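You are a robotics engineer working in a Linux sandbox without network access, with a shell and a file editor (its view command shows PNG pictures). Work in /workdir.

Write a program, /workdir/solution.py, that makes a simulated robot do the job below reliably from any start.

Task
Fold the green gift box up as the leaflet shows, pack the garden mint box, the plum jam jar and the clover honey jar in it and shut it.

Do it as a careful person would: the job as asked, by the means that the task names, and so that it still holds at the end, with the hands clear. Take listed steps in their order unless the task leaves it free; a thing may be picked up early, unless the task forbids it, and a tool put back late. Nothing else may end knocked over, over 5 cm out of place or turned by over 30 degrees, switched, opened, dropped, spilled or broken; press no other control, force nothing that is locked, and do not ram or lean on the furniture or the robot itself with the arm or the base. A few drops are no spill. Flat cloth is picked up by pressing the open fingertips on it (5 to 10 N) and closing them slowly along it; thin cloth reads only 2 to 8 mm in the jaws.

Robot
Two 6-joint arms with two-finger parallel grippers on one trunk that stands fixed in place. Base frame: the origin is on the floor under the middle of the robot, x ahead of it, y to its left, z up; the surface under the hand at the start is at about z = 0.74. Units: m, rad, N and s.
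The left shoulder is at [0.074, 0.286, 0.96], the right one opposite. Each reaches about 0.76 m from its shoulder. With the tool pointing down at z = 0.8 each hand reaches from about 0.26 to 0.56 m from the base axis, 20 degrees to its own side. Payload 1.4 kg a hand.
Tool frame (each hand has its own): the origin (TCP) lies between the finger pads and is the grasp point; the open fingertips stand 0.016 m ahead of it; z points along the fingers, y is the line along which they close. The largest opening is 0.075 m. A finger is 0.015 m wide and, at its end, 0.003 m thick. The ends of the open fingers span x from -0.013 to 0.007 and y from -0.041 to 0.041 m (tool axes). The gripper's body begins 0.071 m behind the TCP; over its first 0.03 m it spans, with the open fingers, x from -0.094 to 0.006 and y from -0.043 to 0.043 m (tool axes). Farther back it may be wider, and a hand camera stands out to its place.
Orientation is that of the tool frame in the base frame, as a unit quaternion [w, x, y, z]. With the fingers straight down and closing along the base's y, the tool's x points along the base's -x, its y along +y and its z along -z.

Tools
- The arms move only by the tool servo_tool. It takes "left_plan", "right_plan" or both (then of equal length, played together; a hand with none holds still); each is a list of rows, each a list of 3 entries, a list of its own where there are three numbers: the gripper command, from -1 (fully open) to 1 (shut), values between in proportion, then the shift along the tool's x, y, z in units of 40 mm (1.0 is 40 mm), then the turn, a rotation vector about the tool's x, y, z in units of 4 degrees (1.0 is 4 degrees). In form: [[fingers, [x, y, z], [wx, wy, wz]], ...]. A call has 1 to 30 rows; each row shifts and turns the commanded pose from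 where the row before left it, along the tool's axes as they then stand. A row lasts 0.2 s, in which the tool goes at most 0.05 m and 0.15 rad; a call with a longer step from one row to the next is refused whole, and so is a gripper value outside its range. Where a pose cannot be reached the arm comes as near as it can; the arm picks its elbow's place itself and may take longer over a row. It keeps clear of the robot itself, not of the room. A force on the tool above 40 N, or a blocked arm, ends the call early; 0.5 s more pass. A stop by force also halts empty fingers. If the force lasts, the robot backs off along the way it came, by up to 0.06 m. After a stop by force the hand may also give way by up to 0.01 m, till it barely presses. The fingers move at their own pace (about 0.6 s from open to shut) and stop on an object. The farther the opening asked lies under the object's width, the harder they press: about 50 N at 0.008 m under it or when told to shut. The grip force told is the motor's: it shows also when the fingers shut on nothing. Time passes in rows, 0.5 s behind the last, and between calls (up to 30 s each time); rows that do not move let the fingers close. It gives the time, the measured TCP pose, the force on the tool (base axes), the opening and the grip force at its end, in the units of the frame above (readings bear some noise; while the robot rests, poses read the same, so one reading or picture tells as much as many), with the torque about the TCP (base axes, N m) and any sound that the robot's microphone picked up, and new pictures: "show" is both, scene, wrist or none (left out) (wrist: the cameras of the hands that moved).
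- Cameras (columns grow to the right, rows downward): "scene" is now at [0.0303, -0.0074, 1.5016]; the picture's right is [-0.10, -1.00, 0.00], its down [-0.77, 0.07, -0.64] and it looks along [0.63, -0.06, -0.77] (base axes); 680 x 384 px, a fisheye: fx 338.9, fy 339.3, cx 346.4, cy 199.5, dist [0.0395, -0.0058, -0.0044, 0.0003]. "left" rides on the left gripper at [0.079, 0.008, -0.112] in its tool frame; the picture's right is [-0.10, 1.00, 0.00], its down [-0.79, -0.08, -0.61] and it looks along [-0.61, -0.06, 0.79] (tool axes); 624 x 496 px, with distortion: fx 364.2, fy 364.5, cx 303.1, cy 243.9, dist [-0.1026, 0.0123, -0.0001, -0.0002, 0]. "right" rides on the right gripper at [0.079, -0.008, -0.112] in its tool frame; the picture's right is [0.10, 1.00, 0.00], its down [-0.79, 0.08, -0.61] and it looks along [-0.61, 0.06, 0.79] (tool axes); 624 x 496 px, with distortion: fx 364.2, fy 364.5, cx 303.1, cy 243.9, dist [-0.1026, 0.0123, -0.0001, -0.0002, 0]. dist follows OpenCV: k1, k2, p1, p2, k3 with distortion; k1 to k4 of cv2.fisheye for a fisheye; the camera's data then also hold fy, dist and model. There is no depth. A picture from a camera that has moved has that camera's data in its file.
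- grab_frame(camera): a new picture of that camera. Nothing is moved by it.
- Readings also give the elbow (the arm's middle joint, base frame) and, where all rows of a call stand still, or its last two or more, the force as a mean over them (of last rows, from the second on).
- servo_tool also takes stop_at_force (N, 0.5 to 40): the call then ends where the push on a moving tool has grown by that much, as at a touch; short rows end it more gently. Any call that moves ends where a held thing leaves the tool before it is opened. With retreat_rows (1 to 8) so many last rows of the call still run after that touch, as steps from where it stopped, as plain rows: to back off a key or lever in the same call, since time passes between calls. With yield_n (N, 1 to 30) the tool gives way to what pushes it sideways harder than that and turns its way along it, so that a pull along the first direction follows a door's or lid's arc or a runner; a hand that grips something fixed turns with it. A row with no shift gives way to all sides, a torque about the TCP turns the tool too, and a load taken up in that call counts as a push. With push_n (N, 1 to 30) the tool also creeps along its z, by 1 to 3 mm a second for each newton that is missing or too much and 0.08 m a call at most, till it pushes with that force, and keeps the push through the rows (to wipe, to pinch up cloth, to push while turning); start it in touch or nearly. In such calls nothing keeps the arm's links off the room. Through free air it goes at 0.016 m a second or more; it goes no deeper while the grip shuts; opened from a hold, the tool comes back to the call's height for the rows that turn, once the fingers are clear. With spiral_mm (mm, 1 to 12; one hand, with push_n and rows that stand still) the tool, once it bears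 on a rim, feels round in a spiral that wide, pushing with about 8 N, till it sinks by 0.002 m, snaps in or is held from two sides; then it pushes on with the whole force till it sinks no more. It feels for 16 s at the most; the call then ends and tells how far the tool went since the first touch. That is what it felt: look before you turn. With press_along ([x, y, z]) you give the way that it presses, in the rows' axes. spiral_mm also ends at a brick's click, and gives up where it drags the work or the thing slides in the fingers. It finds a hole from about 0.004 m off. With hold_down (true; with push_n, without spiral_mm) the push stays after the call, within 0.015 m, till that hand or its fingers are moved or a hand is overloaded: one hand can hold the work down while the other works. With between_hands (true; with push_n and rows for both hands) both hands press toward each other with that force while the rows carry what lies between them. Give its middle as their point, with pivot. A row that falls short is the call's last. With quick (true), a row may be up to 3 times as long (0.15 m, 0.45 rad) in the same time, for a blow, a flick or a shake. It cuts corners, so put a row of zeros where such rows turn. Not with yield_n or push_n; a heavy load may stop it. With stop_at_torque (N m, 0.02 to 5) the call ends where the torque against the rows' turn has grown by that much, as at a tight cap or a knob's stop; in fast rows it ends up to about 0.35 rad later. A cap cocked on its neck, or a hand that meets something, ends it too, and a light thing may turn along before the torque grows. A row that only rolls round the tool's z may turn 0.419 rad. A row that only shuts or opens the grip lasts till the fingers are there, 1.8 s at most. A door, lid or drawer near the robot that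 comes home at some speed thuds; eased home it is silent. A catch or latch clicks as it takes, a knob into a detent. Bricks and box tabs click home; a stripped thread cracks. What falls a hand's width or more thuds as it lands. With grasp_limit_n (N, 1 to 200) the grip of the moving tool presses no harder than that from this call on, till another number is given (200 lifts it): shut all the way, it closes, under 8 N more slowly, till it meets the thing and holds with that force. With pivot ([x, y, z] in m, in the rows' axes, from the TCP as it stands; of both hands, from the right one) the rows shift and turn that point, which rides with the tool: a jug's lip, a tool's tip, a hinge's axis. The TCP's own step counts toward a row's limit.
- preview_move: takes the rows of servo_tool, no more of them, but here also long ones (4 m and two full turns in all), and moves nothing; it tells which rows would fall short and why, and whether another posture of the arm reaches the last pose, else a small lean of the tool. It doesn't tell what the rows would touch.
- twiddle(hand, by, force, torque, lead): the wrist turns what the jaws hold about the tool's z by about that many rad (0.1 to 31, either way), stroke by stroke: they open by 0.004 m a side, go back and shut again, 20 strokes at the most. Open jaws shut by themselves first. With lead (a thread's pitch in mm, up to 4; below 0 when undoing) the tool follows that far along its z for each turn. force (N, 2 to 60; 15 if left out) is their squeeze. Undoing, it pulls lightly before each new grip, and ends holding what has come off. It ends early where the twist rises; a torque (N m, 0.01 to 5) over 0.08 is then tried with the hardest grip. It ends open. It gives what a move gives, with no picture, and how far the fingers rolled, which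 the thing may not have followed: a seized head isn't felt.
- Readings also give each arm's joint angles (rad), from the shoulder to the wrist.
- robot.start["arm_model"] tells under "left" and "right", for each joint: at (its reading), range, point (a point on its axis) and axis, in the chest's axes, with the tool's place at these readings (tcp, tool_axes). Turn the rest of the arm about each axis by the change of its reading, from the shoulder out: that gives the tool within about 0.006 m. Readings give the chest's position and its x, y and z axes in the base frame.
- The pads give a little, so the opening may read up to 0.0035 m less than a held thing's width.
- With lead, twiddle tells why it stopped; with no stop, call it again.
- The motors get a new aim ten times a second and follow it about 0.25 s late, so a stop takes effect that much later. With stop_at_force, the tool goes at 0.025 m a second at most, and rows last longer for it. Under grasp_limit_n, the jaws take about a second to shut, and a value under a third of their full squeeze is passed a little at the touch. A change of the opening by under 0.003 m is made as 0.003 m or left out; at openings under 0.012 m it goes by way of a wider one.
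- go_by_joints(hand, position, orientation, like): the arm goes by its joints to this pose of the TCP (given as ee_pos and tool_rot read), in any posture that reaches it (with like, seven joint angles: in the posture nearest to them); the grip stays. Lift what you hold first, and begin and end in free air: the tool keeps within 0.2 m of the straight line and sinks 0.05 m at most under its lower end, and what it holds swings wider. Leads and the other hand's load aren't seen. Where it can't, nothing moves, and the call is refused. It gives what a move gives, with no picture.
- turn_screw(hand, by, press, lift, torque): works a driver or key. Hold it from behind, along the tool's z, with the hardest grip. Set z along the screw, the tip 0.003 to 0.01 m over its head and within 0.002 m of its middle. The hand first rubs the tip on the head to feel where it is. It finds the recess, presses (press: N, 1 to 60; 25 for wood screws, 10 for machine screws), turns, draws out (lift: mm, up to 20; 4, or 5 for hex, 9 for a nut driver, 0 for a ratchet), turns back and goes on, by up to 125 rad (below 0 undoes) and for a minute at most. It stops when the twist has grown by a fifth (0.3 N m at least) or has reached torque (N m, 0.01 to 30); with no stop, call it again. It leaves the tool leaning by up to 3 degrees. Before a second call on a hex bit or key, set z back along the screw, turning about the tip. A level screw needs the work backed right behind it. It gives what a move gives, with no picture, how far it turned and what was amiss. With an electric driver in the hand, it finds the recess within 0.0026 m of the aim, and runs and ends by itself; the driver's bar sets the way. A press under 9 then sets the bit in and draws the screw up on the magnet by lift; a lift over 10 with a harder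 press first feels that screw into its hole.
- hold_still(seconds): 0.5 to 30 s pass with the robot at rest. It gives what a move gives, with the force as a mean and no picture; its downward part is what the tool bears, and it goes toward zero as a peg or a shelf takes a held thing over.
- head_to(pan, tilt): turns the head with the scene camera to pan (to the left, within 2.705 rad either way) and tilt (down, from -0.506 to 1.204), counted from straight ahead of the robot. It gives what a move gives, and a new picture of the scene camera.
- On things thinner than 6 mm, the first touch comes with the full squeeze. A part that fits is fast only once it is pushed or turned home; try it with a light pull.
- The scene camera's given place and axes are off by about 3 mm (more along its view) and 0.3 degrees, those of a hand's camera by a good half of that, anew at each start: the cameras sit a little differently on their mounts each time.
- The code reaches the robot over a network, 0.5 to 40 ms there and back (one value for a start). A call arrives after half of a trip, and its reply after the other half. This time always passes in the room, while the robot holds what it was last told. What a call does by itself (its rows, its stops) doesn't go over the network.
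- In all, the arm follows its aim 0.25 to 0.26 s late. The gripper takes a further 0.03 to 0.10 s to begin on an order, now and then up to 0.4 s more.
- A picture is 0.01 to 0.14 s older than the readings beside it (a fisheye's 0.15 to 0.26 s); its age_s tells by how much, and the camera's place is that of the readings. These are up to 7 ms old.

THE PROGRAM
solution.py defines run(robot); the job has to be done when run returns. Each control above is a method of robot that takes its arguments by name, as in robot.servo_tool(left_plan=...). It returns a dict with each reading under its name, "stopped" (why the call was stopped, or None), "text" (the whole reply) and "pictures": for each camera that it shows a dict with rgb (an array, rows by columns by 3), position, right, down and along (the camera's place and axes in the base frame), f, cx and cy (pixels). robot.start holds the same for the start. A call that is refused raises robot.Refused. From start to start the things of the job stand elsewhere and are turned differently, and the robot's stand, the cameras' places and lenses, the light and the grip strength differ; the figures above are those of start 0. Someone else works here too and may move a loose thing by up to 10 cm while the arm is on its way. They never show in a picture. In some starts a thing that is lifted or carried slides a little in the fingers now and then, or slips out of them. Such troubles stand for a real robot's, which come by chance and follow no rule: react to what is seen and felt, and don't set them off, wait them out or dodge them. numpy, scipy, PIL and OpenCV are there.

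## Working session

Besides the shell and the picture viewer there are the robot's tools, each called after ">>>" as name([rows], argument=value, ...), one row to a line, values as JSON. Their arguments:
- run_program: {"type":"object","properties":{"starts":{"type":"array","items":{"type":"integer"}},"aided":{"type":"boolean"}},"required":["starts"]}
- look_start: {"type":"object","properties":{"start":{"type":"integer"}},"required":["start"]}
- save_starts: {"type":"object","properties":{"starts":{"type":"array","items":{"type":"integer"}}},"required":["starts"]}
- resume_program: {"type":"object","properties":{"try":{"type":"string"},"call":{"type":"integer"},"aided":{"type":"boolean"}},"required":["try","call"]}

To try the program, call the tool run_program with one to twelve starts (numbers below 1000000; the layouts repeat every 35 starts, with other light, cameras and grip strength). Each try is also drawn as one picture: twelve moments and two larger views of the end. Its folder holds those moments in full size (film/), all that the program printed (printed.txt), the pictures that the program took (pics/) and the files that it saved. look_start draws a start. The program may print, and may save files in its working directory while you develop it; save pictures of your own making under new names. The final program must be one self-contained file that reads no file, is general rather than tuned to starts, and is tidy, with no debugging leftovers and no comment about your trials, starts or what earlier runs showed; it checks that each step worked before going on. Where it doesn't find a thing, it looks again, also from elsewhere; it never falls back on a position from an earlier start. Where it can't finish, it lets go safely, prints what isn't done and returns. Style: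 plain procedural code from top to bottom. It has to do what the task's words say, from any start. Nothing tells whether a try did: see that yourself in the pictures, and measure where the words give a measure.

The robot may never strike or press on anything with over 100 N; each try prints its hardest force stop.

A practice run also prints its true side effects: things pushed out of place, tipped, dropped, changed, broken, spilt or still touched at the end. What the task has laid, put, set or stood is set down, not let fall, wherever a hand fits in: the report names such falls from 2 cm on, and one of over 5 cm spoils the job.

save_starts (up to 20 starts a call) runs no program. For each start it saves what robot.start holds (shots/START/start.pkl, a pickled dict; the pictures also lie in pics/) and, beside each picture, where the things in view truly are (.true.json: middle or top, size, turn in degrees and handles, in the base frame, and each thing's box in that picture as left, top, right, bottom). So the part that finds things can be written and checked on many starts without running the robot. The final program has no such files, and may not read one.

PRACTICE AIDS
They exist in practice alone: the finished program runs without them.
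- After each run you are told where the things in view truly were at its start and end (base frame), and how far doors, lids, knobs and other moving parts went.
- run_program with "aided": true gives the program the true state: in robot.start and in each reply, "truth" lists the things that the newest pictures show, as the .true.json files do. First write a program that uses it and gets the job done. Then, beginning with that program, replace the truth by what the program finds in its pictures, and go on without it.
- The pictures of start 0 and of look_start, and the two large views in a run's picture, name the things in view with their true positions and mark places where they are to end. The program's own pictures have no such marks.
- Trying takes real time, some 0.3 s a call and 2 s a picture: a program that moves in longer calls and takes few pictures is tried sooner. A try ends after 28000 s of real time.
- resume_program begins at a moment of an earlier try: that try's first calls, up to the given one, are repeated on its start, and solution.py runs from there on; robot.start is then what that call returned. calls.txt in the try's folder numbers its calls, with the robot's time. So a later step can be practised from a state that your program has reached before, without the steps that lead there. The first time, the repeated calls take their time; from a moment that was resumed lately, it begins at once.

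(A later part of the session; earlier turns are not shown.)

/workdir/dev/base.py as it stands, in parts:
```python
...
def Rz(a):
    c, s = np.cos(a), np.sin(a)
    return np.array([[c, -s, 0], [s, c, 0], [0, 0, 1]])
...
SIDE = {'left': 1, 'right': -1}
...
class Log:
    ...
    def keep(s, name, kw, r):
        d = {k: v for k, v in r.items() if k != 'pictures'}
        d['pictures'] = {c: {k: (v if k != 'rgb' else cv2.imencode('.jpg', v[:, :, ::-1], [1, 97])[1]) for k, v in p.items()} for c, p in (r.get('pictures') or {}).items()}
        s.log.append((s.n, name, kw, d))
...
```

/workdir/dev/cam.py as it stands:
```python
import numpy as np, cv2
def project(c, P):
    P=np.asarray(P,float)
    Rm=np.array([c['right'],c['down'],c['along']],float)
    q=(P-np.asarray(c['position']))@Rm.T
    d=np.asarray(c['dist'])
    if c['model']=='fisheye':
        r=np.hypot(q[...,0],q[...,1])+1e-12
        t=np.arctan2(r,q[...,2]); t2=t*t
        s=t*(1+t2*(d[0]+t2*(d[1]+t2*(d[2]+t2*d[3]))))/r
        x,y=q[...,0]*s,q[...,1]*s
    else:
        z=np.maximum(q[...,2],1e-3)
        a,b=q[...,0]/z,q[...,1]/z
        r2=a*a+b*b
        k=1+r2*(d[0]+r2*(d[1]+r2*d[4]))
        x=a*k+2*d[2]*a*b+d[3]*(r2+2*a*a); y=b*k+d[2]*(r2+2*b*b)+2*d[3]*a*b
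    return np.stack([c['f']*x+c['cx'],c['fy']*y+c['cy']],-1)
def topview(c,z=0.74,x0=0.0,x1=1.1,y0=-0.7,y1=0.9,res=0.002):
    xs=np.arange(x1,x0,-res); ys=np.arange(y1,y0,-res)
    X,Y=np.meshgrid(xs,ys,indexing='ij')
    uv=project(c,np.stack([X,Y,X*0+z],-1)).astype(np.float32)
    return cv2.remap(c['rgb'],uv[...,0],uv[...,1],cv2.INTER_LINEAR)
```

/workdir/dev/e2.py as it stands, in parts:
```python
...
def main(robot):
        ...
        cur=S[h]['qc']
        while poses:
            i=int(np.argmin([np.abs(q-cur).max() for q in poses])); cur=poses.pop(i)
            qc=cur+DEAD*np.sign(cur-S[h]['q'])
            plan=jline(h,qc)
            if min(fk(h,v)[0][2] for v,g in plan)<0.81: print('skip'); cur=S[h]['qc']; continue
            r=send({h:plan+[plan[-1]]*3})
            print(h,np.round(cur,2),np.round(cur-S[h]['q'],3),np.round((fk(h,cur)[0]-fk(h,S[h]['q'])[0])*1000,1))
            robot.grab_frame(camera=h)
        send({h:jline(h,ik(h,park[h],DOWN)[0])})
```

>>> run_program(starts=[5,4], aided=true)

```text
start 5: the program ran to its end; ended at 148 s after 126 calls; force stops 0; side effects: none; picture: runs/005_start5/film.png
truly, at the start (base frame, m): green gift box middle [0.359, 0.138, 0.741], turned -82.0 degrees; garden mint box middle [0.359, -0.195, 0.758], turned 62.0 degrees; green gift box inside top [0.363, 0.138, 0.743], turned -82.0 degrees; plum jam jar middle [0.505, -0.274, 0.764], turned 62.0 degrees; clover honey jar middle [0.432, -0.234, 0.764], turned 62.0 degrees; green gift box front wall middle [0.27, 0.125, 0.741], turned to 0.0 degrees (shut 90.0, open 0.0); green gift box right front ear middle [0.288, 0.005, 0.741], turned to -0.0 degrees (shut 90.0, open 0.0); green gift box right outer wall middle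 [0.378, 0.009, 0.741], turned to -0.0 degrees (shut 90.0, open 0.0); green gift box right wall top middle [0.383, -0.026, 0.741], turned to 0.0 degrees (shut 90.0, open 0.0); green gift box back wall middle [0.449, 0.151, 0.741], turned to -0.0 degrees (shut 90.0, open 0.0); preserves tray middle [0.43, -0.233, 0.745], turned 62.0 degrees; green gift box right back ear middle [0.465, 0.03, 0.741], turned to 0.0 degrees (shut 90.0, open 0.0); green gift box right inner wall middle [0.388, -0.06, 0.741], turned to 0.0 degrees (shut 90.0, open 0.0); green gift box left front ear middle [0.253, 0.245, 0.741], turned to -0.0 degrees (shut 90.0, open 0.0); green gift box left outer wall middle [0.34, 0.266, 0.741], turned to -0.0 degrees (shut 90.0, open 0.0); green gift box left back ear middle [0.43, 0.27, 0.741], turned to 0.0 degrees (shut 90.0, open 0.0)
truly, at the end (base frame, m): green gift box middle [0.359, 0.138, 0.741], turned -82.0 degrees; garden mint box middle [0.359, -0.195, 0.758], turned 62.0 degrees; green gift box inside top [0.363, 0.138, 0.743], turned -82.0 degrees; plum jam jar middle [0.505, -0.274, 0.764], turned 62.0 degrees; clover honey jar middle [0.432, -0.234, 0.764], turned 62.0 degrees; green gift box left inner wall middle [0.33, 0.335, 0.741], turned to 0.0 degrees (shut 90.0, open 0.0); green gift box left wall top middle [0.335, 0.301, 0.741], turned to 0.0 degrees (shut 90.0, open 0.0); green gift box left outer wall middle [0.34, 0.266, 0.741], turned to -0.0 degrees (shut 90.0, open 0.0); preserves tray middle [0.43, -0.233, 0.745], turned 62.0 degrees; green gift box left front ear middle [0.253, 0.245, 0.741], turned to -0.0 degrees (shut 90.0, open 0.0); green gift box left back ear middle [0.43, 0.27, 0.741], turned to 0.0 degrees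 (shut 90.0, open 0.0)
truly, parts that move: green gift box front wall turns from 90 (shut) to 0 (open) degrees: 0 at the start, 0 to 0 on the way, 0 at the end; green gift box right front ear turns from 90 (shut) to 0 (open) degrees: -0 at the start, -0 to -0 on the way, -0 at the end; green gift box right outer wall turns from 90 (shut) to 0 (open) degrees: -0 at the start, -0 to -0 on the way, -0 at the end; green gift box right wall top turns from 90 (shut) to 0 (open) degrees: 0 at the start, 0 to 0 on the way, 0 at the end; green gift box back wall turns from 90 (shut) to 0 (open) degrees: -0 at the start, -0 to -0 on the way, -0 at the end; green gift box right back ear turns from 90 (shut) to 0 (open) degrees: 0 at the start, 0 to 0 on the way, 0 at the end; green gift box right inner wall turns from 90 (shut) to 0 (open) degrees: 0 at the start, 0 to 0 on the way, 0 at the end; green gift box left front ear turns from 90 (shut) to 0 (open) degrees: -0 at the start, -0 to -0 on the way, -0 at the end
006  0.004  0.008 -0.001] [ 1.1 -3.6 -0.9]
right [ 0.86  0.89  0.93  1.19 -0.09 -0.71] [ 0.009 -0.005 -0.002 -0.016 -0.011  0.005] [-1.4  7.7  2.5]
right [ 1.17  0.74  1.05  1.26  0.34 -0.66] [-0.003 -0.008 -0.004  0.005  0.015 -0.001] [ 3.3 -1.9  5.6]
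right [ 1.13  0.91  0.88  1.23  0.53 -0.8 ] [ 0.004 -0.008 -0.001 -0.007  0.013  0.006] [0.6 2.2 5.4]
right [ 1.22  0.72  0.94  1.43  0.34 -0.08] [-0.    -0.006 -0.006  0.005 -0.012 -0.003] [-1.5  0.6  3.1]
right [ 0.84  0.76  0.91  1.34 -0.12  0.43] [ 0.007 -0.     0.004 -0.014 -0.006 -0.003] [-1.5  4.2 -0.7]
right [1.07 0.54 1.28 1.04 0.07 0.93] [-0.005 -0.006  0.015 -0.023  0.012 -0.   ] [ 4.7 -0.1 -1.2]
right [1.17 0.77 1.04 1.22 0.27 0.97] [-0.003 -0.004  0.005  0.004  0.013 -0.001] [ 2.8 -3.5  0.5]
right [0.99 0.85 1.04 1.14 0.15 1.08] [ 0.007 -0.    -0.021 -0.012 -0.009 -0.   ] [0.4 9.8 5.6]
right [ 0.9   0.78  1.21  0.91 -0.13  1.33] [ 0.001 -0.012  0.007 -0.018 -0.009  0.002] [0.5 3.8 5. ]
right [ 0.93  0.66  1.12  0.92 -0.02  1.48] [ 0.002 -0.001 -0.001 -0.003  0.012 -0.002] [ 1.5 -0.1  0.6]
right [ 0.59  0.52  1.29  1.11 -0.3   1.32] [ 0.007  0.006 -0.023  0.015 -0.013  0.   ] [-1.8  4.7  5. ]
right [ 0.73  0.46  1.56  0.8  -0.33  1.49] [-0.001  0.001 -0.021 -0.002 -0.009 -0.003] [3.6 4.5 7.1]
right [ 0.5   0.26  1.79  0.91 -0.54  1.32] [ 0.003 -0.005 -0.009  0.015 -0.012  0.003] [-2.3  1.7  5.3]
right [ 0.31  0.32  1.93  0.46 -0.62  1.18] [ 0.002 -0.009 -0.004 -0.009 -0.013  0.001] [1.3 2.9 6.8]
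right [ 0.67  0.67  1.65  0.39 -0.58  1.24] [-0.004 -0.001 -0.005 -0.006  0.013  0.   ] [ 5.2 -0.3  0.6]
right [0.88 0.06 1.97 0.65 0.   0.99] [0.007 0.009 0.    0.002 0.015 0.009] [-0.5 -0.2 -3.8]
right [ 0.83  0.58  1.11  1.3  -0.1   1.8 ] [ 0.001 -0.001 -0.004  0.005 -0.007  0.001] [-1.4  0.6  1.9]
right [1.   0.85 0.84 1.34 0.26 1.83] [-0.002  0.012 -0.025  0.019  0.013 -0.001] [ 2.7 -1.3  0.8]
right [1.09 1.03 0.58 1.36 0.18 1.77] [-0.006  0.022 -0.044  0.032 -0.008  0.005] [ 1.5 -1.  -0.3]
right [ 0.63  0.82  1.07  1.09 -0.71  0.9 ] [ 0.005 -0.013  0.002 -0.014 -0.012 -0.001] [-0.7  3.6  6.6]
right [ 0.84  0.32  1.66  0.79 -0.01 -0.38] [ 0.004 -0.005 -0.002 -0.014  0.012  0.003] [2.9 3.  3.5]
right [ 0.99  0.16  1.96  0.5   0.26 -1.1 ] [ 0.004  0.001 -0.002 -0.017  0.011 -0.001] [2.5 3.4 2.7]
right [ 0.77  0.46  1.71  0.58 -0.12 -1.23] [ 0.009 -0.005 -0.004  0.01  -0.004  0.004] [-3.7  2.9  2.3]
right [ 0.85  0.12  2.37 -0.02 -0.19  1.9 ] [ 0.004  0.004  0.001 -0.021 -0.009  0.003] [-0.7  4.   2.1]

start 4: the program ran to its end; ended at 155 s after 126 calls; force stops 0; side effects: none; picture: runs/005_start4/film.png
truly, at the start (base frame, m): green gift box middle [0.315, 0.091, 0.741], turned -86.0 degrees; garden mint box middle [0.422, -0.241, 0.758], turned -49.0 degrees; green gift box inside top [0.319, 0.091, 0.743], turned -86.0 degrees; plum jam jar middle [0.297, -0.35, 0.764], turned -49.0 degrees; clover honey jar middle [0.359, -0.295, 0.764], turned -49.0 degrees; green gift box front wall middle [0.225, 0.084, 0.741], turned to 0.0 degrees (shut 90.0, open 0.0); green gift box right front ear middle [0.234, -0.037, 0.741], turned to -0.0 degrees (shut 90.0, open 0.0); green gift box right outer wall middle [0.324, -0.039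, 0.741], turned to -0.0 degrees (shut 90.0, open 0.0); preserves tray middle [0.361, -0.294, 0.745], turned -49.0 degrees; green gift box right wall top middle [0.327, -0.074, 0.741], turned to 0.0 degrees (shut 90.0, open 0.0); green gift box back wall middle [0.405, 0.097, 0.741], turned to -0.0 degrees (shut 90.0, open 0.0); green gift box left front ear middle [0.217, 0.205, 0.741], turned to -0.0 degrees (shut 90.0, open 0.0); green gift box right back ear middle [0.412, -0.024, 0.741], turned to 0.0 degrees (shut 90.0, open 0.0); green gift box right inner wall middle [0.329, -0.108, 0.741], turned to 0.0 degrees (shut 90.0, open 0.0); green gift box left outer wall middle [0.306, 0.22, 0.741], turned to -0.0 degrees (shut 90.0, open 0.0); green gift box left wall top middle [0.303, 0.255, 0.741], turned to 0.0 degrees (shut 90.0, open 0.0)
truly, at the end (base frame, m): green gift box middle [0.315, 0.091, 0.741], turned -86.0 degrees; garden mint box middle [0.422, -0.241, 0.758], turned -49.0 degrees; green gift box inside top [0.319, 0.091, 0.743], turned -86.0 degrees; plum jam jar middle [0.297, -0.35, 0.764], turned -49.0 degrees; clover honey jar middle [0.359, -0.295, 0.764], turned -49.0 degrees; preserves tray middle [0.361, -0.294, 0.745], turned -49.0 degrees; green gift box left inner wall middle [0.301, 0.289, 0.741], turned to 0.0 degrees (shut 90.0, open 0.0); green gift box left wall top middle [0.303, 0.255, 0.741], turned to 0.0 degrees (shut 90.0, open 0.0); green gift box left outer wall middle [0.306, 0.22, 0.741], turned to -0.0 degrees (shut 90.0, open 0.0); green gift box left front ear middle [0.217, 0.205, 0.741], turned to -0.0 degrees (shut 90.0, open 0.0); green gift box left back ear middle [0.395, 0.218, 0.741], turned to 0.0 degrees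 (shut 90.0, open 0.0)
truly, parts that move: green gift box front wall turns from 90 (shut) to 0 (open) degrees: 0 at the start, 0 to 0 on the way, 0 at the end; green gift box right front ear turns from 90 (shut) to 0 (open) degrees: -0 at the start, -0 to -0 on the way, -0 at the end; green gift box right outer wall turns from 90 (shut) to 0 (open) degrees: -0 at the start, -0 to -0 on the way, -0 at the end; green gift box right wall top turns from 90 (shut) to 0 (open) degrees: 0 at the start, 0 to 0 on the way, 0 at the end; green gift box back wall turns from 90 (shut) to 0 (open) degrees: -0 at the start, -0 to -0 on the way, -0 at the end; green gift box left front ear turns from 90 (shut) to 0 (open) degrees: -0 at the start, -0 to -0 on the way, -0 at the end; green gift box right back ear turns from 90 (shut) to 0 (open) degrees: 0 at the start, 0 to 0 on the way, 0 at the end; green gift box right inner wall turns from 90 (shut) to 0 (open) degrees: 0 at the start, 0 to 0 on the way, 0 at the end
07  0.004] [ 3.9 -2.1  1.6]
right [ 1.3   0.87  0.96  1.19  0.32 -0.01] [-0.    -0.013 -0.    -0.011 -0.004  0.002] [0.4 3.6 5.2]
right [1.07 0.93 0.82 1.37 0.39 0.16] [ 0.007  0.005 -0.002  0.009  0.006  0.   ] [-2.6 -0.3 -0.9]
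right [ 1.07  0.97  0.68  1.36  0.13 -0.28] [ 0.001  0.     0.008 -0.003 -0.005 -0.   ] [-1.7  0.1 -2.1]
right [ 0.77  0.9   0.99  1.41 -0.23  0.19] [ 0.003 -0.017  0.003  0.004 -0.011  0.002] [-2.2  1.9  6.7]
right [ 0.85  0.84  1.    1.15 -0.31  0.37] [-0.002 -0.015  0.005 -0.018 -0.01   0.005] [2.2 3.6 6. ]
right [ 0.6   0.55  1.51  0.94 -0.72  0.86] [ 0.    -0.008  0.001 -0.012 -0.012  0.002] [0.7 2.2 4.2]
right [ 0.79  0.27  1.68  0.98 -0.33  0.45] [ 0.003 -0.002  0.003  0.004  0.008 -0.   ] [-1.1 -1.5 -0.8]
right [ 0.89 -0.19  2.2   0.67  0.01  1.  ] [ 0.004  0.005  0.003 -0.015  0.01   0.008] [ 2.   1.7 -1.5]
right [ 0.72  0.22  1.88  0.72 -0.34  1.47] [ 0.002 -0.009 -0.005  0.007 -0.008 -0.   ] [-1.6  1.4  5.2]
right [ 0.43  0.05  2.04  0.92 -0.55  1.24] [ 0.002  0.01  -0.004  0.003 -0.009 -0.004] [-0.7  1.5 -0.6]
right [ 0.55  0.27  1.63  1.03 -0.3   1.28] [-0.001 -0.008  0.002  0.006  0.005 -0.002] [-0.9 -1.9  1.4]
right [ 0.94  0.38  1.54  0.78 -0.02  1.5 ] [-0.009 -0.006  0.006 -0.021  0.003 -0.001] [5.9 0.1 2.6]
right [1.13 0.65 1.24 1.08 0.19 1.81] [-0.005 -0.011  0.008 -0.001  0.008 -0.001] [ 2.6 -2.6  2.7]
right [1.17 0.65 1.25 1.2  0.22 1.75] [-0.002 -0.013 -0.002  0.005  0.009  0.004] [ 2.3 -0.6  6.1]
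right [1.1  0.76 1.16 0.98 0.33 1.62] [ 0.004 -0.007  0.009 -0.02   0.008  0.002] [0.9 3.  2.2]
right [0.87 0.73 1.02 1.28 0.14 1.79] [ 0.007 -0.011  0.006  0.001 -0.007  0.002] [-4.3  1.9  3.7]
right [ 0.92  0.79  1.1   1.28 -0.03  1.18] [ 0.    -0.001 -0.001 -0.008 -0.011 -0.004] [-0.4  2.9  0.8]
right [ 0.77  0.92  0.82  1.4  -0.    1.06] [ 0.006 -0.002  0.006  0.     0.001  0.002] [-2.9  0.9 -0.4]
right [ 0.65  0.47  1.98  0.27 -0.59  1.21] [-0.001 -0.009  0.003 -0.02  -0.009  0.004] [2.2 2.4 5. ]
right [ 0.21  0.14  2.15  0.49 -0.66  1.06] [-0.001  0.012 -0.003  0.009 -0.01  -0.006] [-1.5  0.3 -2. ]
right [ 0.86 -0.13  2.61 -0.02 -0.18  1.91] [ 0.003  0.014 -0.006 -0.016  0.01   0.004] [ 3.   2.8 -0.3]
right [ 0.98  0.56  1.38  1.09  0.03 -0.54] [ 0.004 -0.001 -0.002  0.004  0.005  0.001] [-0.9  0.1  1.2]
right [ 0.9   0.89  0.82  1.43 -0.16 -0.93] [ 0.001  0.006 -0.011  0.01  -0.005  0.003] [-1.5  0.4  0.1]
right [ 0.76  0.62  1.16  1.41 -0.17 -1.13] [ 0.004  0.005 -0.005 -0.002 -0.006 -0.004] [-0.3  3.  -0.8]
```

```bash
cd /workdir/dev; cat > lg.py <<'E'
from base import *
from cam import *
np.set_printoptions(precision=3,suppress=True,linewidth=200)
def load(run):
    log=pickle.load(open(f'/workdir/runs/{run}/log.pkl','rb'))
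    return log
def rgb(p):
    if p['rgb'].ndim<3: p['rgb']=cv2.imdecode(p['rgb'],1)[:,:,::-1].copy()
    return p
def grid(ims,n):
    ims=list(ims)
    while len(ims)%n: ims.append(ims[0]*0)
    return np.vstack([np.hstack(ims[i:i+n]) for i in range(0,len(ims),n)])
E
python3 - <<'E'
from lg import *
log=load('005_start5')
pics=[rgb(r['pictures'][kw['camera']]) for n,name,kw,r in log if name=='grab_frame']
ims=[]
for i,p in enumerate(pics):
    im=cv2.resize(p['rgb'][:,:,::-1],None,fx=0.3,fy=0.3,interpolation=cv2.INTER_AREA); cv2.putText(im,str(i),(5,15),0,0.5,(0,255,255),1); ims.append(im)
cv2.imwrite('t.jpg',grid(ims,10))
E
```

```text
(no output)
```

View /workdir/dev/t.jpg

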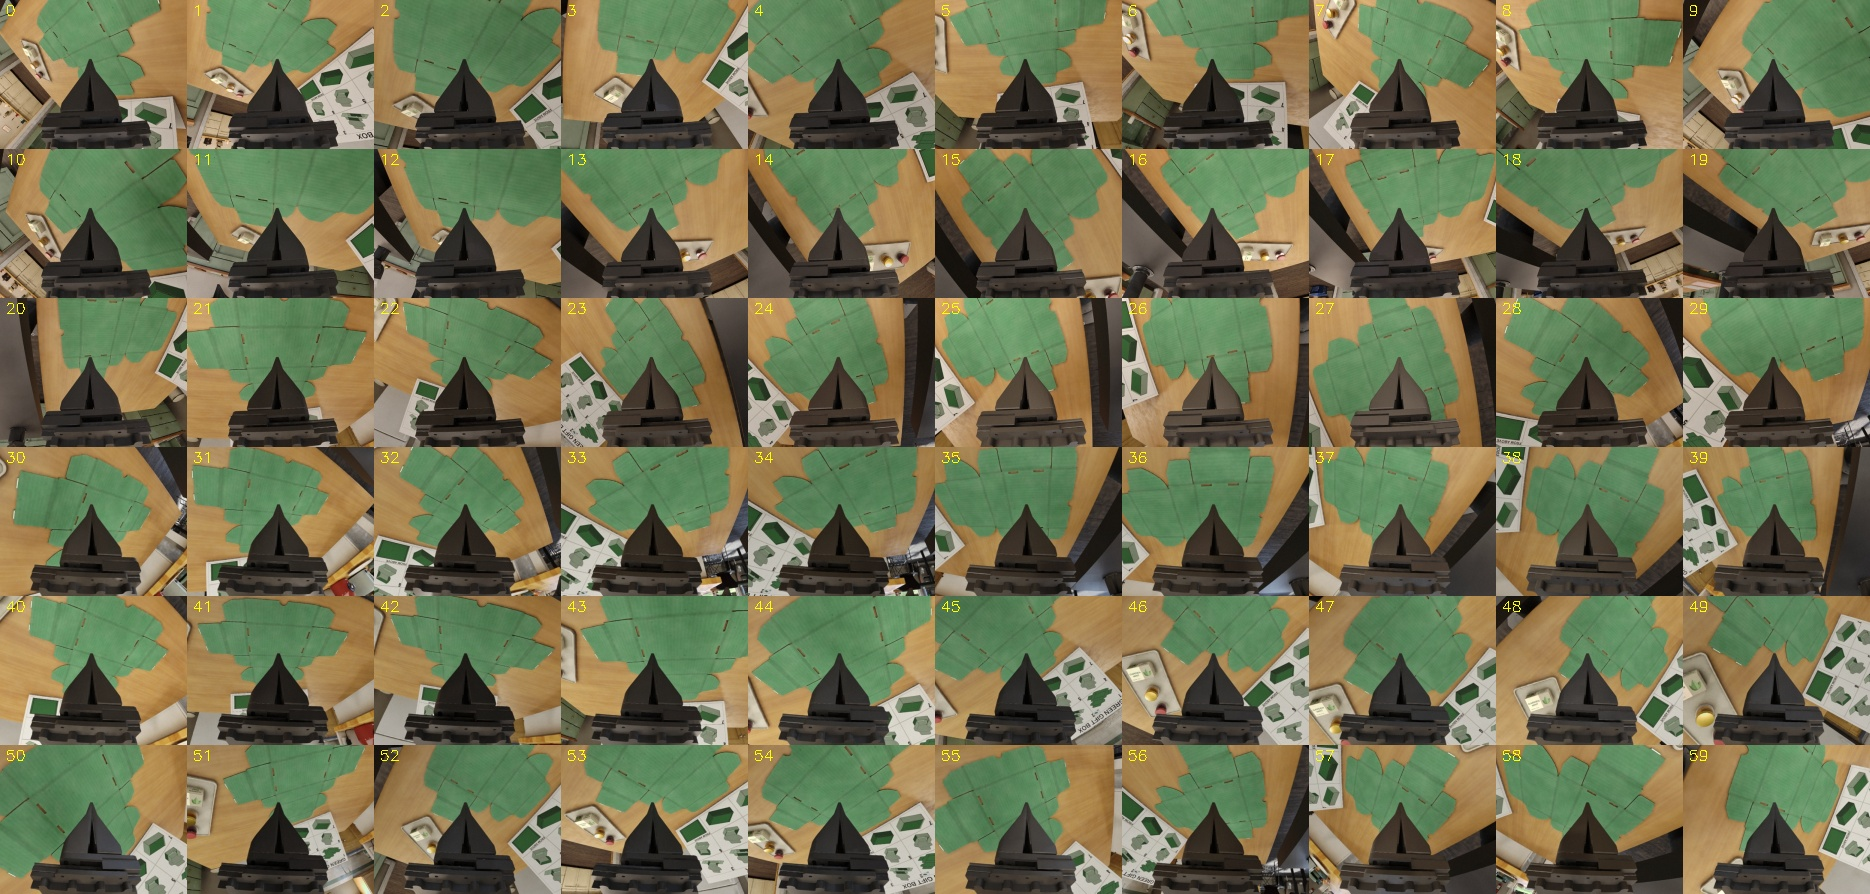

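```bash
cd /workdir/dev; cat > blank0.py <<'E'
from lg import *
from scipy.optimize import least_squares
# right half outline, mm, counter-clockwise seen from above (x right, y back)
HALF=np.array([(10,-121),(94,-121),(125,-121),(147,-105),(147,-63),(98,-61),(98,-59),(161,-59),(168,-57),(230,-56),(230,56),(168,57),(161,59),(98,59),(98,61),(147,63),(147,105),(125,121),(94,122),(85,122),(100,130),(120,150),(133,175),(138,200),(125,222),(85,236),(80,236),(78,280),(65,293)],float)
def full(half): return np.vstack([half,half[::-1]*[-1,1]])
def boxpose(t):
    return np.array([*t['centre'][:2],0.74]),Rz(np.radians(t['yaw']))
def ortho(p,bp,res=0.5,z=0.003,x0=-260,x1=260,y0=-140,y1=320):
    X,Y=np.meshgrid(np.arange(x0,x1,res),np.arange(y1,y0,-res))
    P=np.stack([X/1000,Y/1000,X*0+z],-1)@bp[1].T+bp[0]
    uv=project(p,P).astype(np.float32)
    return cv2.remap(p['rgb'],uv[...,0],uv[...,1],cv2.INTER_CUBIC),uv
def green(rgb):
    f=rgb.astype(np.float32)+8
    return np.log(f[...,1]/f[...,0])
def moved(p,x):
    c=dict(p); Q=Rot.from_rotvec(x[3:]).as_matrix()
    c['position']=p['position']+x[:3]
    for k in ('right','down','along'): c[k]=Q@p[k]
    return c
def samples(poly,step=4):
    P=[];N=[]
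    for a,b in zip(poly,np.roll(poly,-1,0)):
        L=np.linalg.norm(b-a)
        if L<8: continue
        n=int(L/step); t=(np.arange(n)+0.5)/n
        t=t[(t*L>2)&((1-t)*L>2)]
        P+= [a+(b-a)*s for s in t]; N+=[np.array([(b-a)[1],-(b-a)[0]])/L]*len(t)
    return np.array(P),np.array(N)
def fitcam(p,bp,poly,mask,z=0.0025):
    P,N=samples(poly)
    W=np.c_[P/1000,np.full(len(P),z)]@bp[1].T+bp[0]; Nw=np.c_[N,N[:,0]*0]@bp[1].T
    g=cv2.GaussianBlur(green(p['rgb']),(0,0),0.8)
    x=np.zeros(6)
    for rng in (45,35,25,15,8,5,4,3):
        c=moved(p,x); uv=project(c,W); n=project(c,W+Nw*0.001)-uv
        T=np.c_[-Nw[:,1],Nw[:,0],Nw[:,2]]; t=project(c,W+T*0.001)-uv; t/=np.linalg.norm(t,axis=1)[:,None]+1e-9
        nn=np.c_[t[:,1],-t[:,0]]; nn*=np.sign((nn*n).sum(1))[:,None]
        s=np.arange(-rng-2,rng+2.1,0.5)
        L=(uv[:,None]+nn[:,None]*s[None,:,None]).astype(np.float32)
        v=cv2.remap(g,L[...,0],L[...,1],cv2.INTER_LINEAR,borderValue=0)
        m=cv2.remap(mask,L[...,0],L[...,1],cv2.INTER_NEAREST,borderValue=0)
        d=(v[:,:-8]-v[:,8:])*(m[:,:-8]&m[:,8:])*(v[:,:-8]>0.15)*(v[:,8:]<0.05)
        d2=(v[:,3:-5]-v[:,5:-3])*(d>0.3)*np.exp(-(s[4:-4]/rng/1.5)**2)
        k=d2.argmax(1); ok=d2.max(1)>0.1
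        ok&=((W-c['position'])@c['along']>0.05)
        tg=uv+nn*s[4:-4][k][:,None]
        def res(x): return ((project(moved(p,x),W[ok])-tg[ok])*nn[ok]).sum(1)
        x=least_squares(lambda x:np.r_[res(x),x[:3]/0.03,x[3:]/0.1],x,loss='cauchy',f_scale=max(1,rng/4),x_scale=[.01,.01,.01,.03,.03,.03]).x
    r=res(x)
    return x,np.median(np.abs(r)),ok.sum()
def gripmask(pics):
    st=np.array([p['rgb'].astype(np.float32) for p in pics])
    m=(np.percentile(st.max(3),85,axis=0)<95).astype(np.uint8)
    return 1-cv2.dilate(cv2.morphologyEx(m,cv2.MORPH_CLOSE,np.ones((31,31))),np.ones((7,7)))
def process(run,poly):
    log=load(run)
    bp=boxpose([t for t in log[0][3]['truth'] if t['name']=='green gift box'][0])
    out=[]; last=None; prev=None
    for n,name,kw,r in log:
        if 'left_joint angles' in r: prev=last; last=r
        if name=='grab_frame': out.append(dict(h=kw['camera'],p=rgb(r['pictures'][kw['camera']]),r=last,prev=prev))
    for h in SIDE:
        mask=gripmask([o['p'] for o in out if o['h']==h])
        for o in out:
            if o['h']==h: o['mask']=mask; o['x'],o['err'],o['n']=fitcam(o['p'],bp,poly,mask)
    return bp,out
if __name__=='__main__':
    bp,out=process('005_start5',full(HALF))
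    acc=0;wt=0
    for o in out:
        c=moved(o['p'],o['x']); im,uv=ortho(c,bp,res=0.33)
        m=cv2.remap(o['mask'],uv[...,0],uv[...,1],cv2.INTER_NEAREST,borderValue=0).astype(np.float32)
        w=m*np.abs(np.gradient(uv[...,0],axis=0)*np.gradient(uv[...,1],axis=1)-np.gradient(uv[...,0],axis=1)*np.gradient(uv[...,1],axis=0))**2*(o['err']<1.5)
        acc=acc+im*w[...,None]; wt=wt+w
    print(np.round([o['err'] for o in out],1))
    im=(acc/(wt[...,None]+1e-12)).astype(np.uint8)[:,:,::-1].copy()
    cv2.imwrite('ortho.png',im)
    for x in range(-240,260,20): cv2.line(im,(int((x+260)/.33),0),(int((x+260)/.33),2000),(255,255,255) if x%100==0 else (90,90,90),1)
    for y in range(-120,320,20): cv2.line(im,(0,int((320-y)/.33)),(2000,int((320-y)/.33)),(255,255,255) if y%100==0 else (90,90,90),1)
    cv2.polylines(im,[np.int32(np.c_[(full(HALF)[:,0]+260)/.33,(320-full(HALF)[:,1])/.33])],True,(0,0,255),1)
    cv2.imwrite('t.png',im)
E
time python3 blank0.py
```

```text
[0.4 0.4 0.5 0.4 0.4 0.4 0.5 0.6 0.5 0.3 0.4 0.4 0.4 0.1 0.5 0.5 0.5 0.4 0.4 0.4 0.5 0.5 0.6 0.4 0.5 0.5 0.3 0.4 0.5 0.5 0.5 0.5 0.4 0.5 0.5 0.4 0.5 0.6 0.6 0.5 0.5 0.4 0.4 0.5 0.5 0.4 0.5 0.4 0.6
 0.5 0.4 0.5 0.4 0.5 0.4 0.3 0.5 0.6 0.6 0.5]/workdir/dev/blank0.py:74: RuntimeWarning: overflow encountered in square
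  w=m*np.abs(np.gradient(uv[...,0],axis=0)*np.gradient(uv[...,1],axis=1)-np.gradient(uv[...,0],axis=1)*np.gradient(uv[...,1],axis=0))**2*(o['err']<1.5)
/workdir/dev/blank0.py:74: RuntimeWarning: invalid value encountered in multiply
  w=m*np.abs(np.gradient(uv[...,0],axis=0)*np.gradient(uv[...,1],axis=1)-np.gradient(uv[...,0],axis=1)*np.gradient(uv[...,1],axis=0))**2*(o['err']<1.5)
/workdir/dev/blank0.py:77: RuntimeWarning: invalid value encountered in cast
  im=(acc/(wt[...,None]+1e-12)).astype(np.uint8)[:,:,::-1].copy()

real	0m11.781s
user	0m11.072s
sys	0m1.755s
```

View /workdir/dev/t.png

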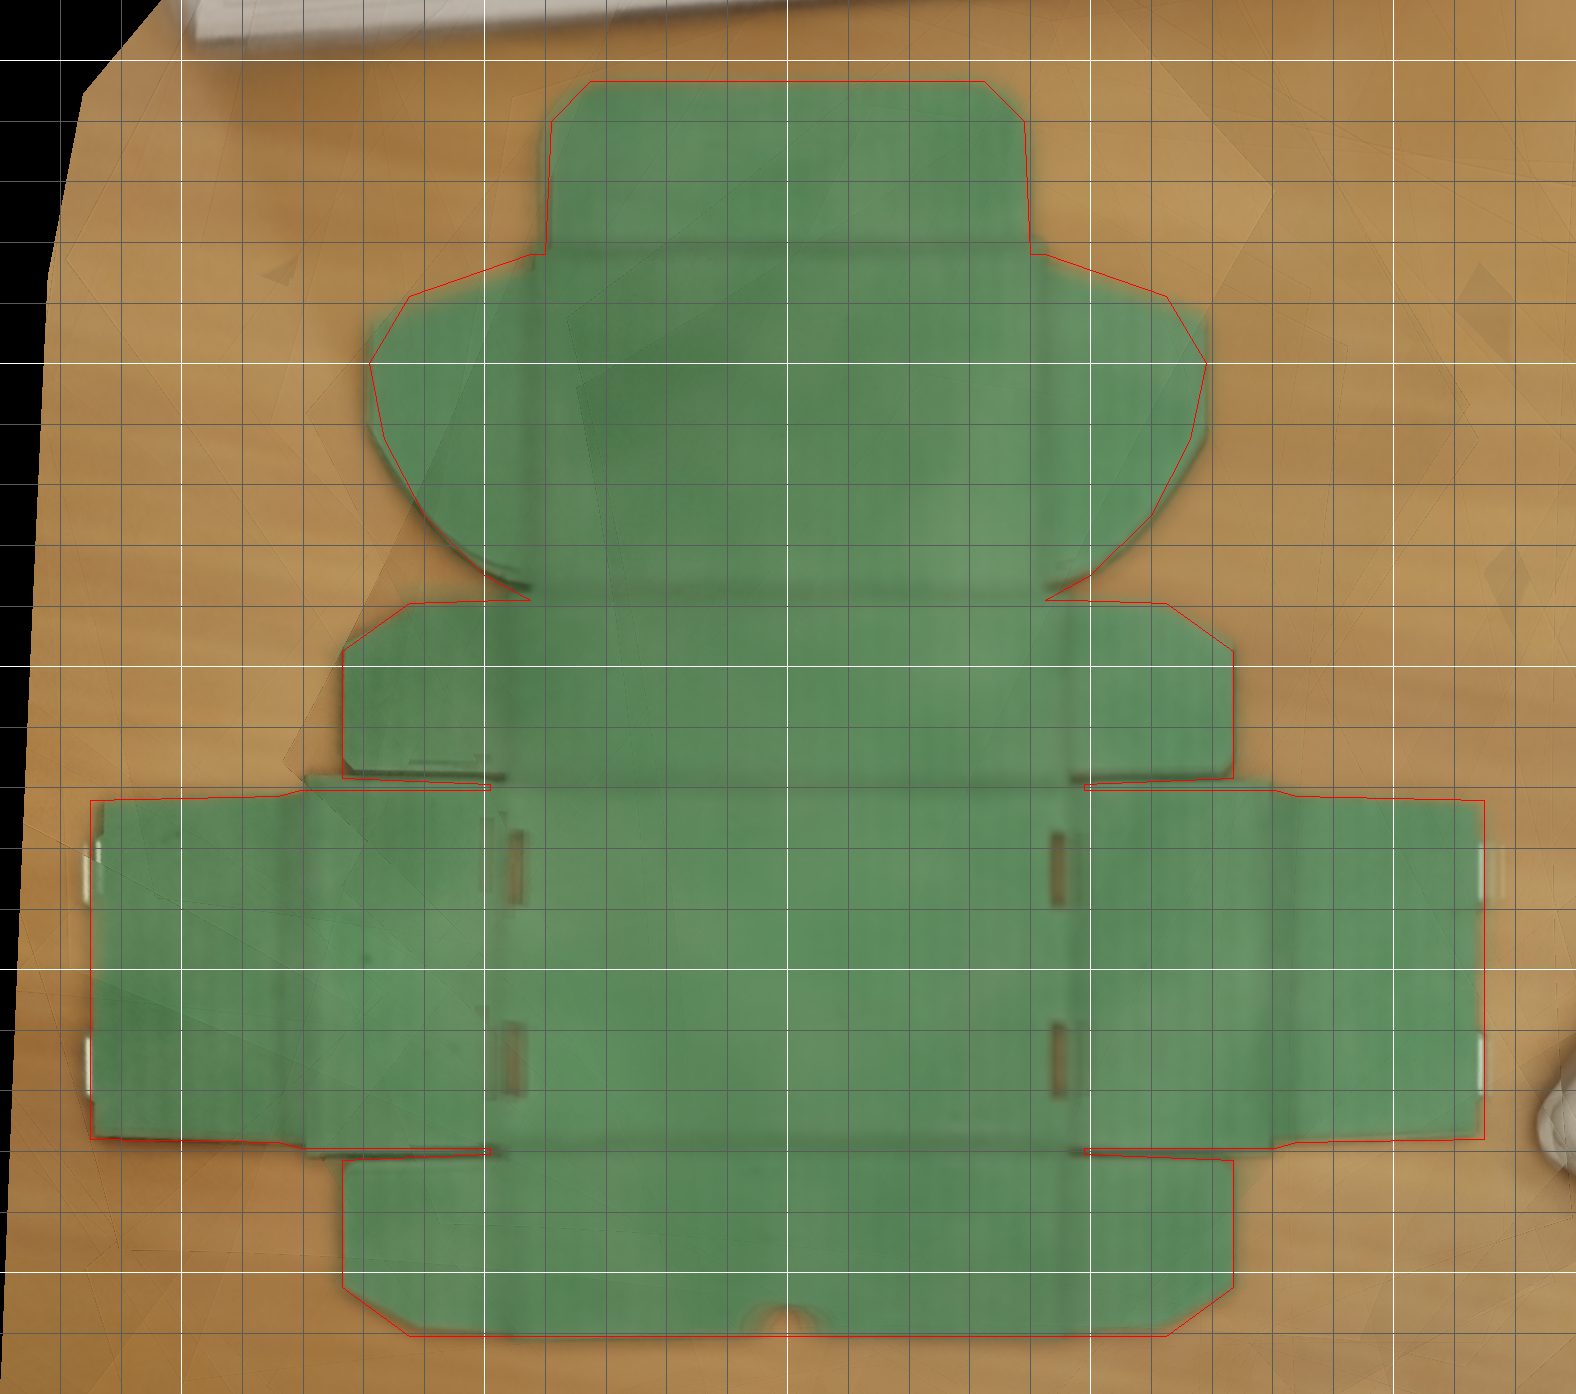

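```bash
cd /workdir/dev; python3 - <<'E'
from lg import *
from scipy.optimize import least_squares
acc={}
for s in range(35):
    th={}
    for c in ['scene','left','right']:
        for t in json.load(open(f'../shots/{s}/pics/000_{c}.true.json'))['things']: th[t['name'].replace('green gift box','').strip()]=t
    b=th['']; yaw=np.radians(b['yaw'])
    # refine yaw with symmetric pairs
    v=[np.subtract(th['right '+k]['centre'],th['left '+k]['centre'])[:2] for k in ('inner wall','outer wall','wall top','front ear','back ear') if 'right '+k in th and 'left '+k in th]
    if v: v=np.sum(v,0); yaw=np.arctan2(v[1],v[0])
    for n,t in th.items():
        if 'pivot' in t:
            for k in ('centre','pivot'):
                p=(np.array(t[k])-b['centre'])@Rz(yaw)
                if n.startswith('left'): p[0]*=-1
                acc.setdefault((n.replace('left ','').replace('right ',''),k),[]).append(p[:2]*1000)
for k,v in sorted(acc.items()): print(k,len(v),np.mean(v,0).round(1),np.std(v,0).round(1))
E
cat > blank1.py <<'E'
from blank0 import *
HALF=np.array([(10,-121.5),(94,-121.5),(125,-120),(147,-105),(147,-64),(98,-62.5),(98,-61.5),(160,-61.5),(160,-57),(228.5,-55),(228.5,55),(160,57),(160,61.5),(98,61.5),(98,62.5),(147,64),(147,105),(125,121),(94,122),(85,125),(100,131),(115,143),(128,160),(138,178),(138,213),(85,234),(81,236),(81,276),(76,288),(65,293)],float)
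if __name__=='__main__':
  res={}
  for run in ('005_start5','005_start4'):
    bp,out=process(run,full(HALF))
    print(np.round([o['err'] for o in out],1))
    for o in out: print(o['h'][0],(o['x'][:3]*1000).round(1),np.degrees(o['x'][3:]).round(1),end=' | ') if 0 else 0
    res[run]=(bp,out)
  pickle.dump(res,open('cal.pkl','wb'))
  bp,out=res['005_start5']
  acc=0;wt=0
  for o in out:
        c=moved(o['p'],o['x']); im,uv=ortho(c,bp,res=0.33)
        uv=np.clip(uv,-1e3,2e3)
        m=cv2.remap(o['mask'],uv[...,0],uv[...,1],cv2.INTER_NEAREST,borderValue=0).astype(np.float32)
        w=m*np.abs(np.gradient(uv[...,0],axis=0)*np.gradient(uv[...,1],axis=1)-np.gradient(uv[...,0],axis=1)*np.gradient(uv[...,1],axis=0))*(o['err']<1.5)
        acc=acc+im*w[...,None]; wt=wt+w
  im=(acc/(wt[...,None]+1e-12)).astype(np.uint8)[:,:,::-1].copy()
  cv2.imwrite('ortho.png',im)
  cv2.polylines(im,[np.int32(np.c_[(full(HALF)[:,0]+260)/.33,(320-full(HALF)[:,1])/.33])],True,(0,0,255),1)
  cv2.imwrite('t.png',im)
E
python3 blank1.py
```

```text
('back ear', 'centre') 41 [121.3  89.2] [0.5 0.4]
('back ear', 'pivot') 41 [94.9 91.3] [0.4 0.4]
('back wall', 'centre') 35 [-0.  90.8] [0.4 0.4]
('back wall', 'pivot') 35 [-0. 59.] [0.4 0.4]
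('front ear', 'centre') 67 [121.2 -89.2] [0.4 0.4]
('front ear', 'pivot') 67 [ 94.9 -91.2] [0.5 0.4]
('front wall', 'centre') 35 [  0.  -90.3] [0.4 0.3]
('front wall', 'pivot') 35 [  0. -59.] [0.5 0.4]
('inner wall', 'centre') 40 [199.2   0. ] [0.4 0.5]
('inner wall', 'pivot') 40 [168.2   0.1] [0.4 0.5]
('lid', 'centre') 5 [  0.1 179.6] [0.3 0.6]
('lid', 'pivot') 5 [  0.3 122. ] [0.1 0.4]
('lid wing', 'centre') 15 [110.5 180.1] [0.3 0.6]
('lid wing', 'pivot') 15 [ 87.1 178. ] [0.3 0.3]
('outer wall', 'centre') 69 [130.   0.] [0.4 0.4]
('outer wall', 'pivot') 69 [98.3  0. ] [0.4 0.4]
('wall top', 'centre') 57 [164.9   0. ] [0.4 0.4]
('wall top', 'pivot') 57 [161.3  -0. ] [0.4 0.5]
[0.4 0.4 0.5 0.5 0.4 0.4 0.5 0.5 0.5 0.4 0.4 0.5 0.4 0.5 0.5 0.4 0.4 0.5 0.4 0.4 0.4 0.4 0.5 0.5 0.5 0.5 0.5 0.5 0.5 0.5 0.5 0.5 0.5 0.5 0.5 0.5 0.5 0.5 0.5 0.5 0.5 0.5 0.5 0.4 0.5 0.4 0.4 0.6 0.5
 0.5 0.5 0.5 0.4 0.5 0.5 0.5 0.5 0.5 0.5 0.5]
[0.4 0.3 0.4 0.4 0.4 0.4 0.5 0.5 0.5 0.5 0.3 0.4 0.4 0.5 0.5 0.5 0.4 0.5 0.5 0.4 0.5 0.5 0.4 0.5 0.5 0.5 0.5 0.4 0.4 0.5 0.4 0.5 0.4 0.4 0.5 0.4 0.5 0.3 0.5 0.2 0.4 0.3 0.5 0.3 0.4 0.5 0.1 0.4 0.4
 0.3 0.5 0.1 0.4 0.4 0.1 0.3 0.5 0.4 0.4 0.5]
```

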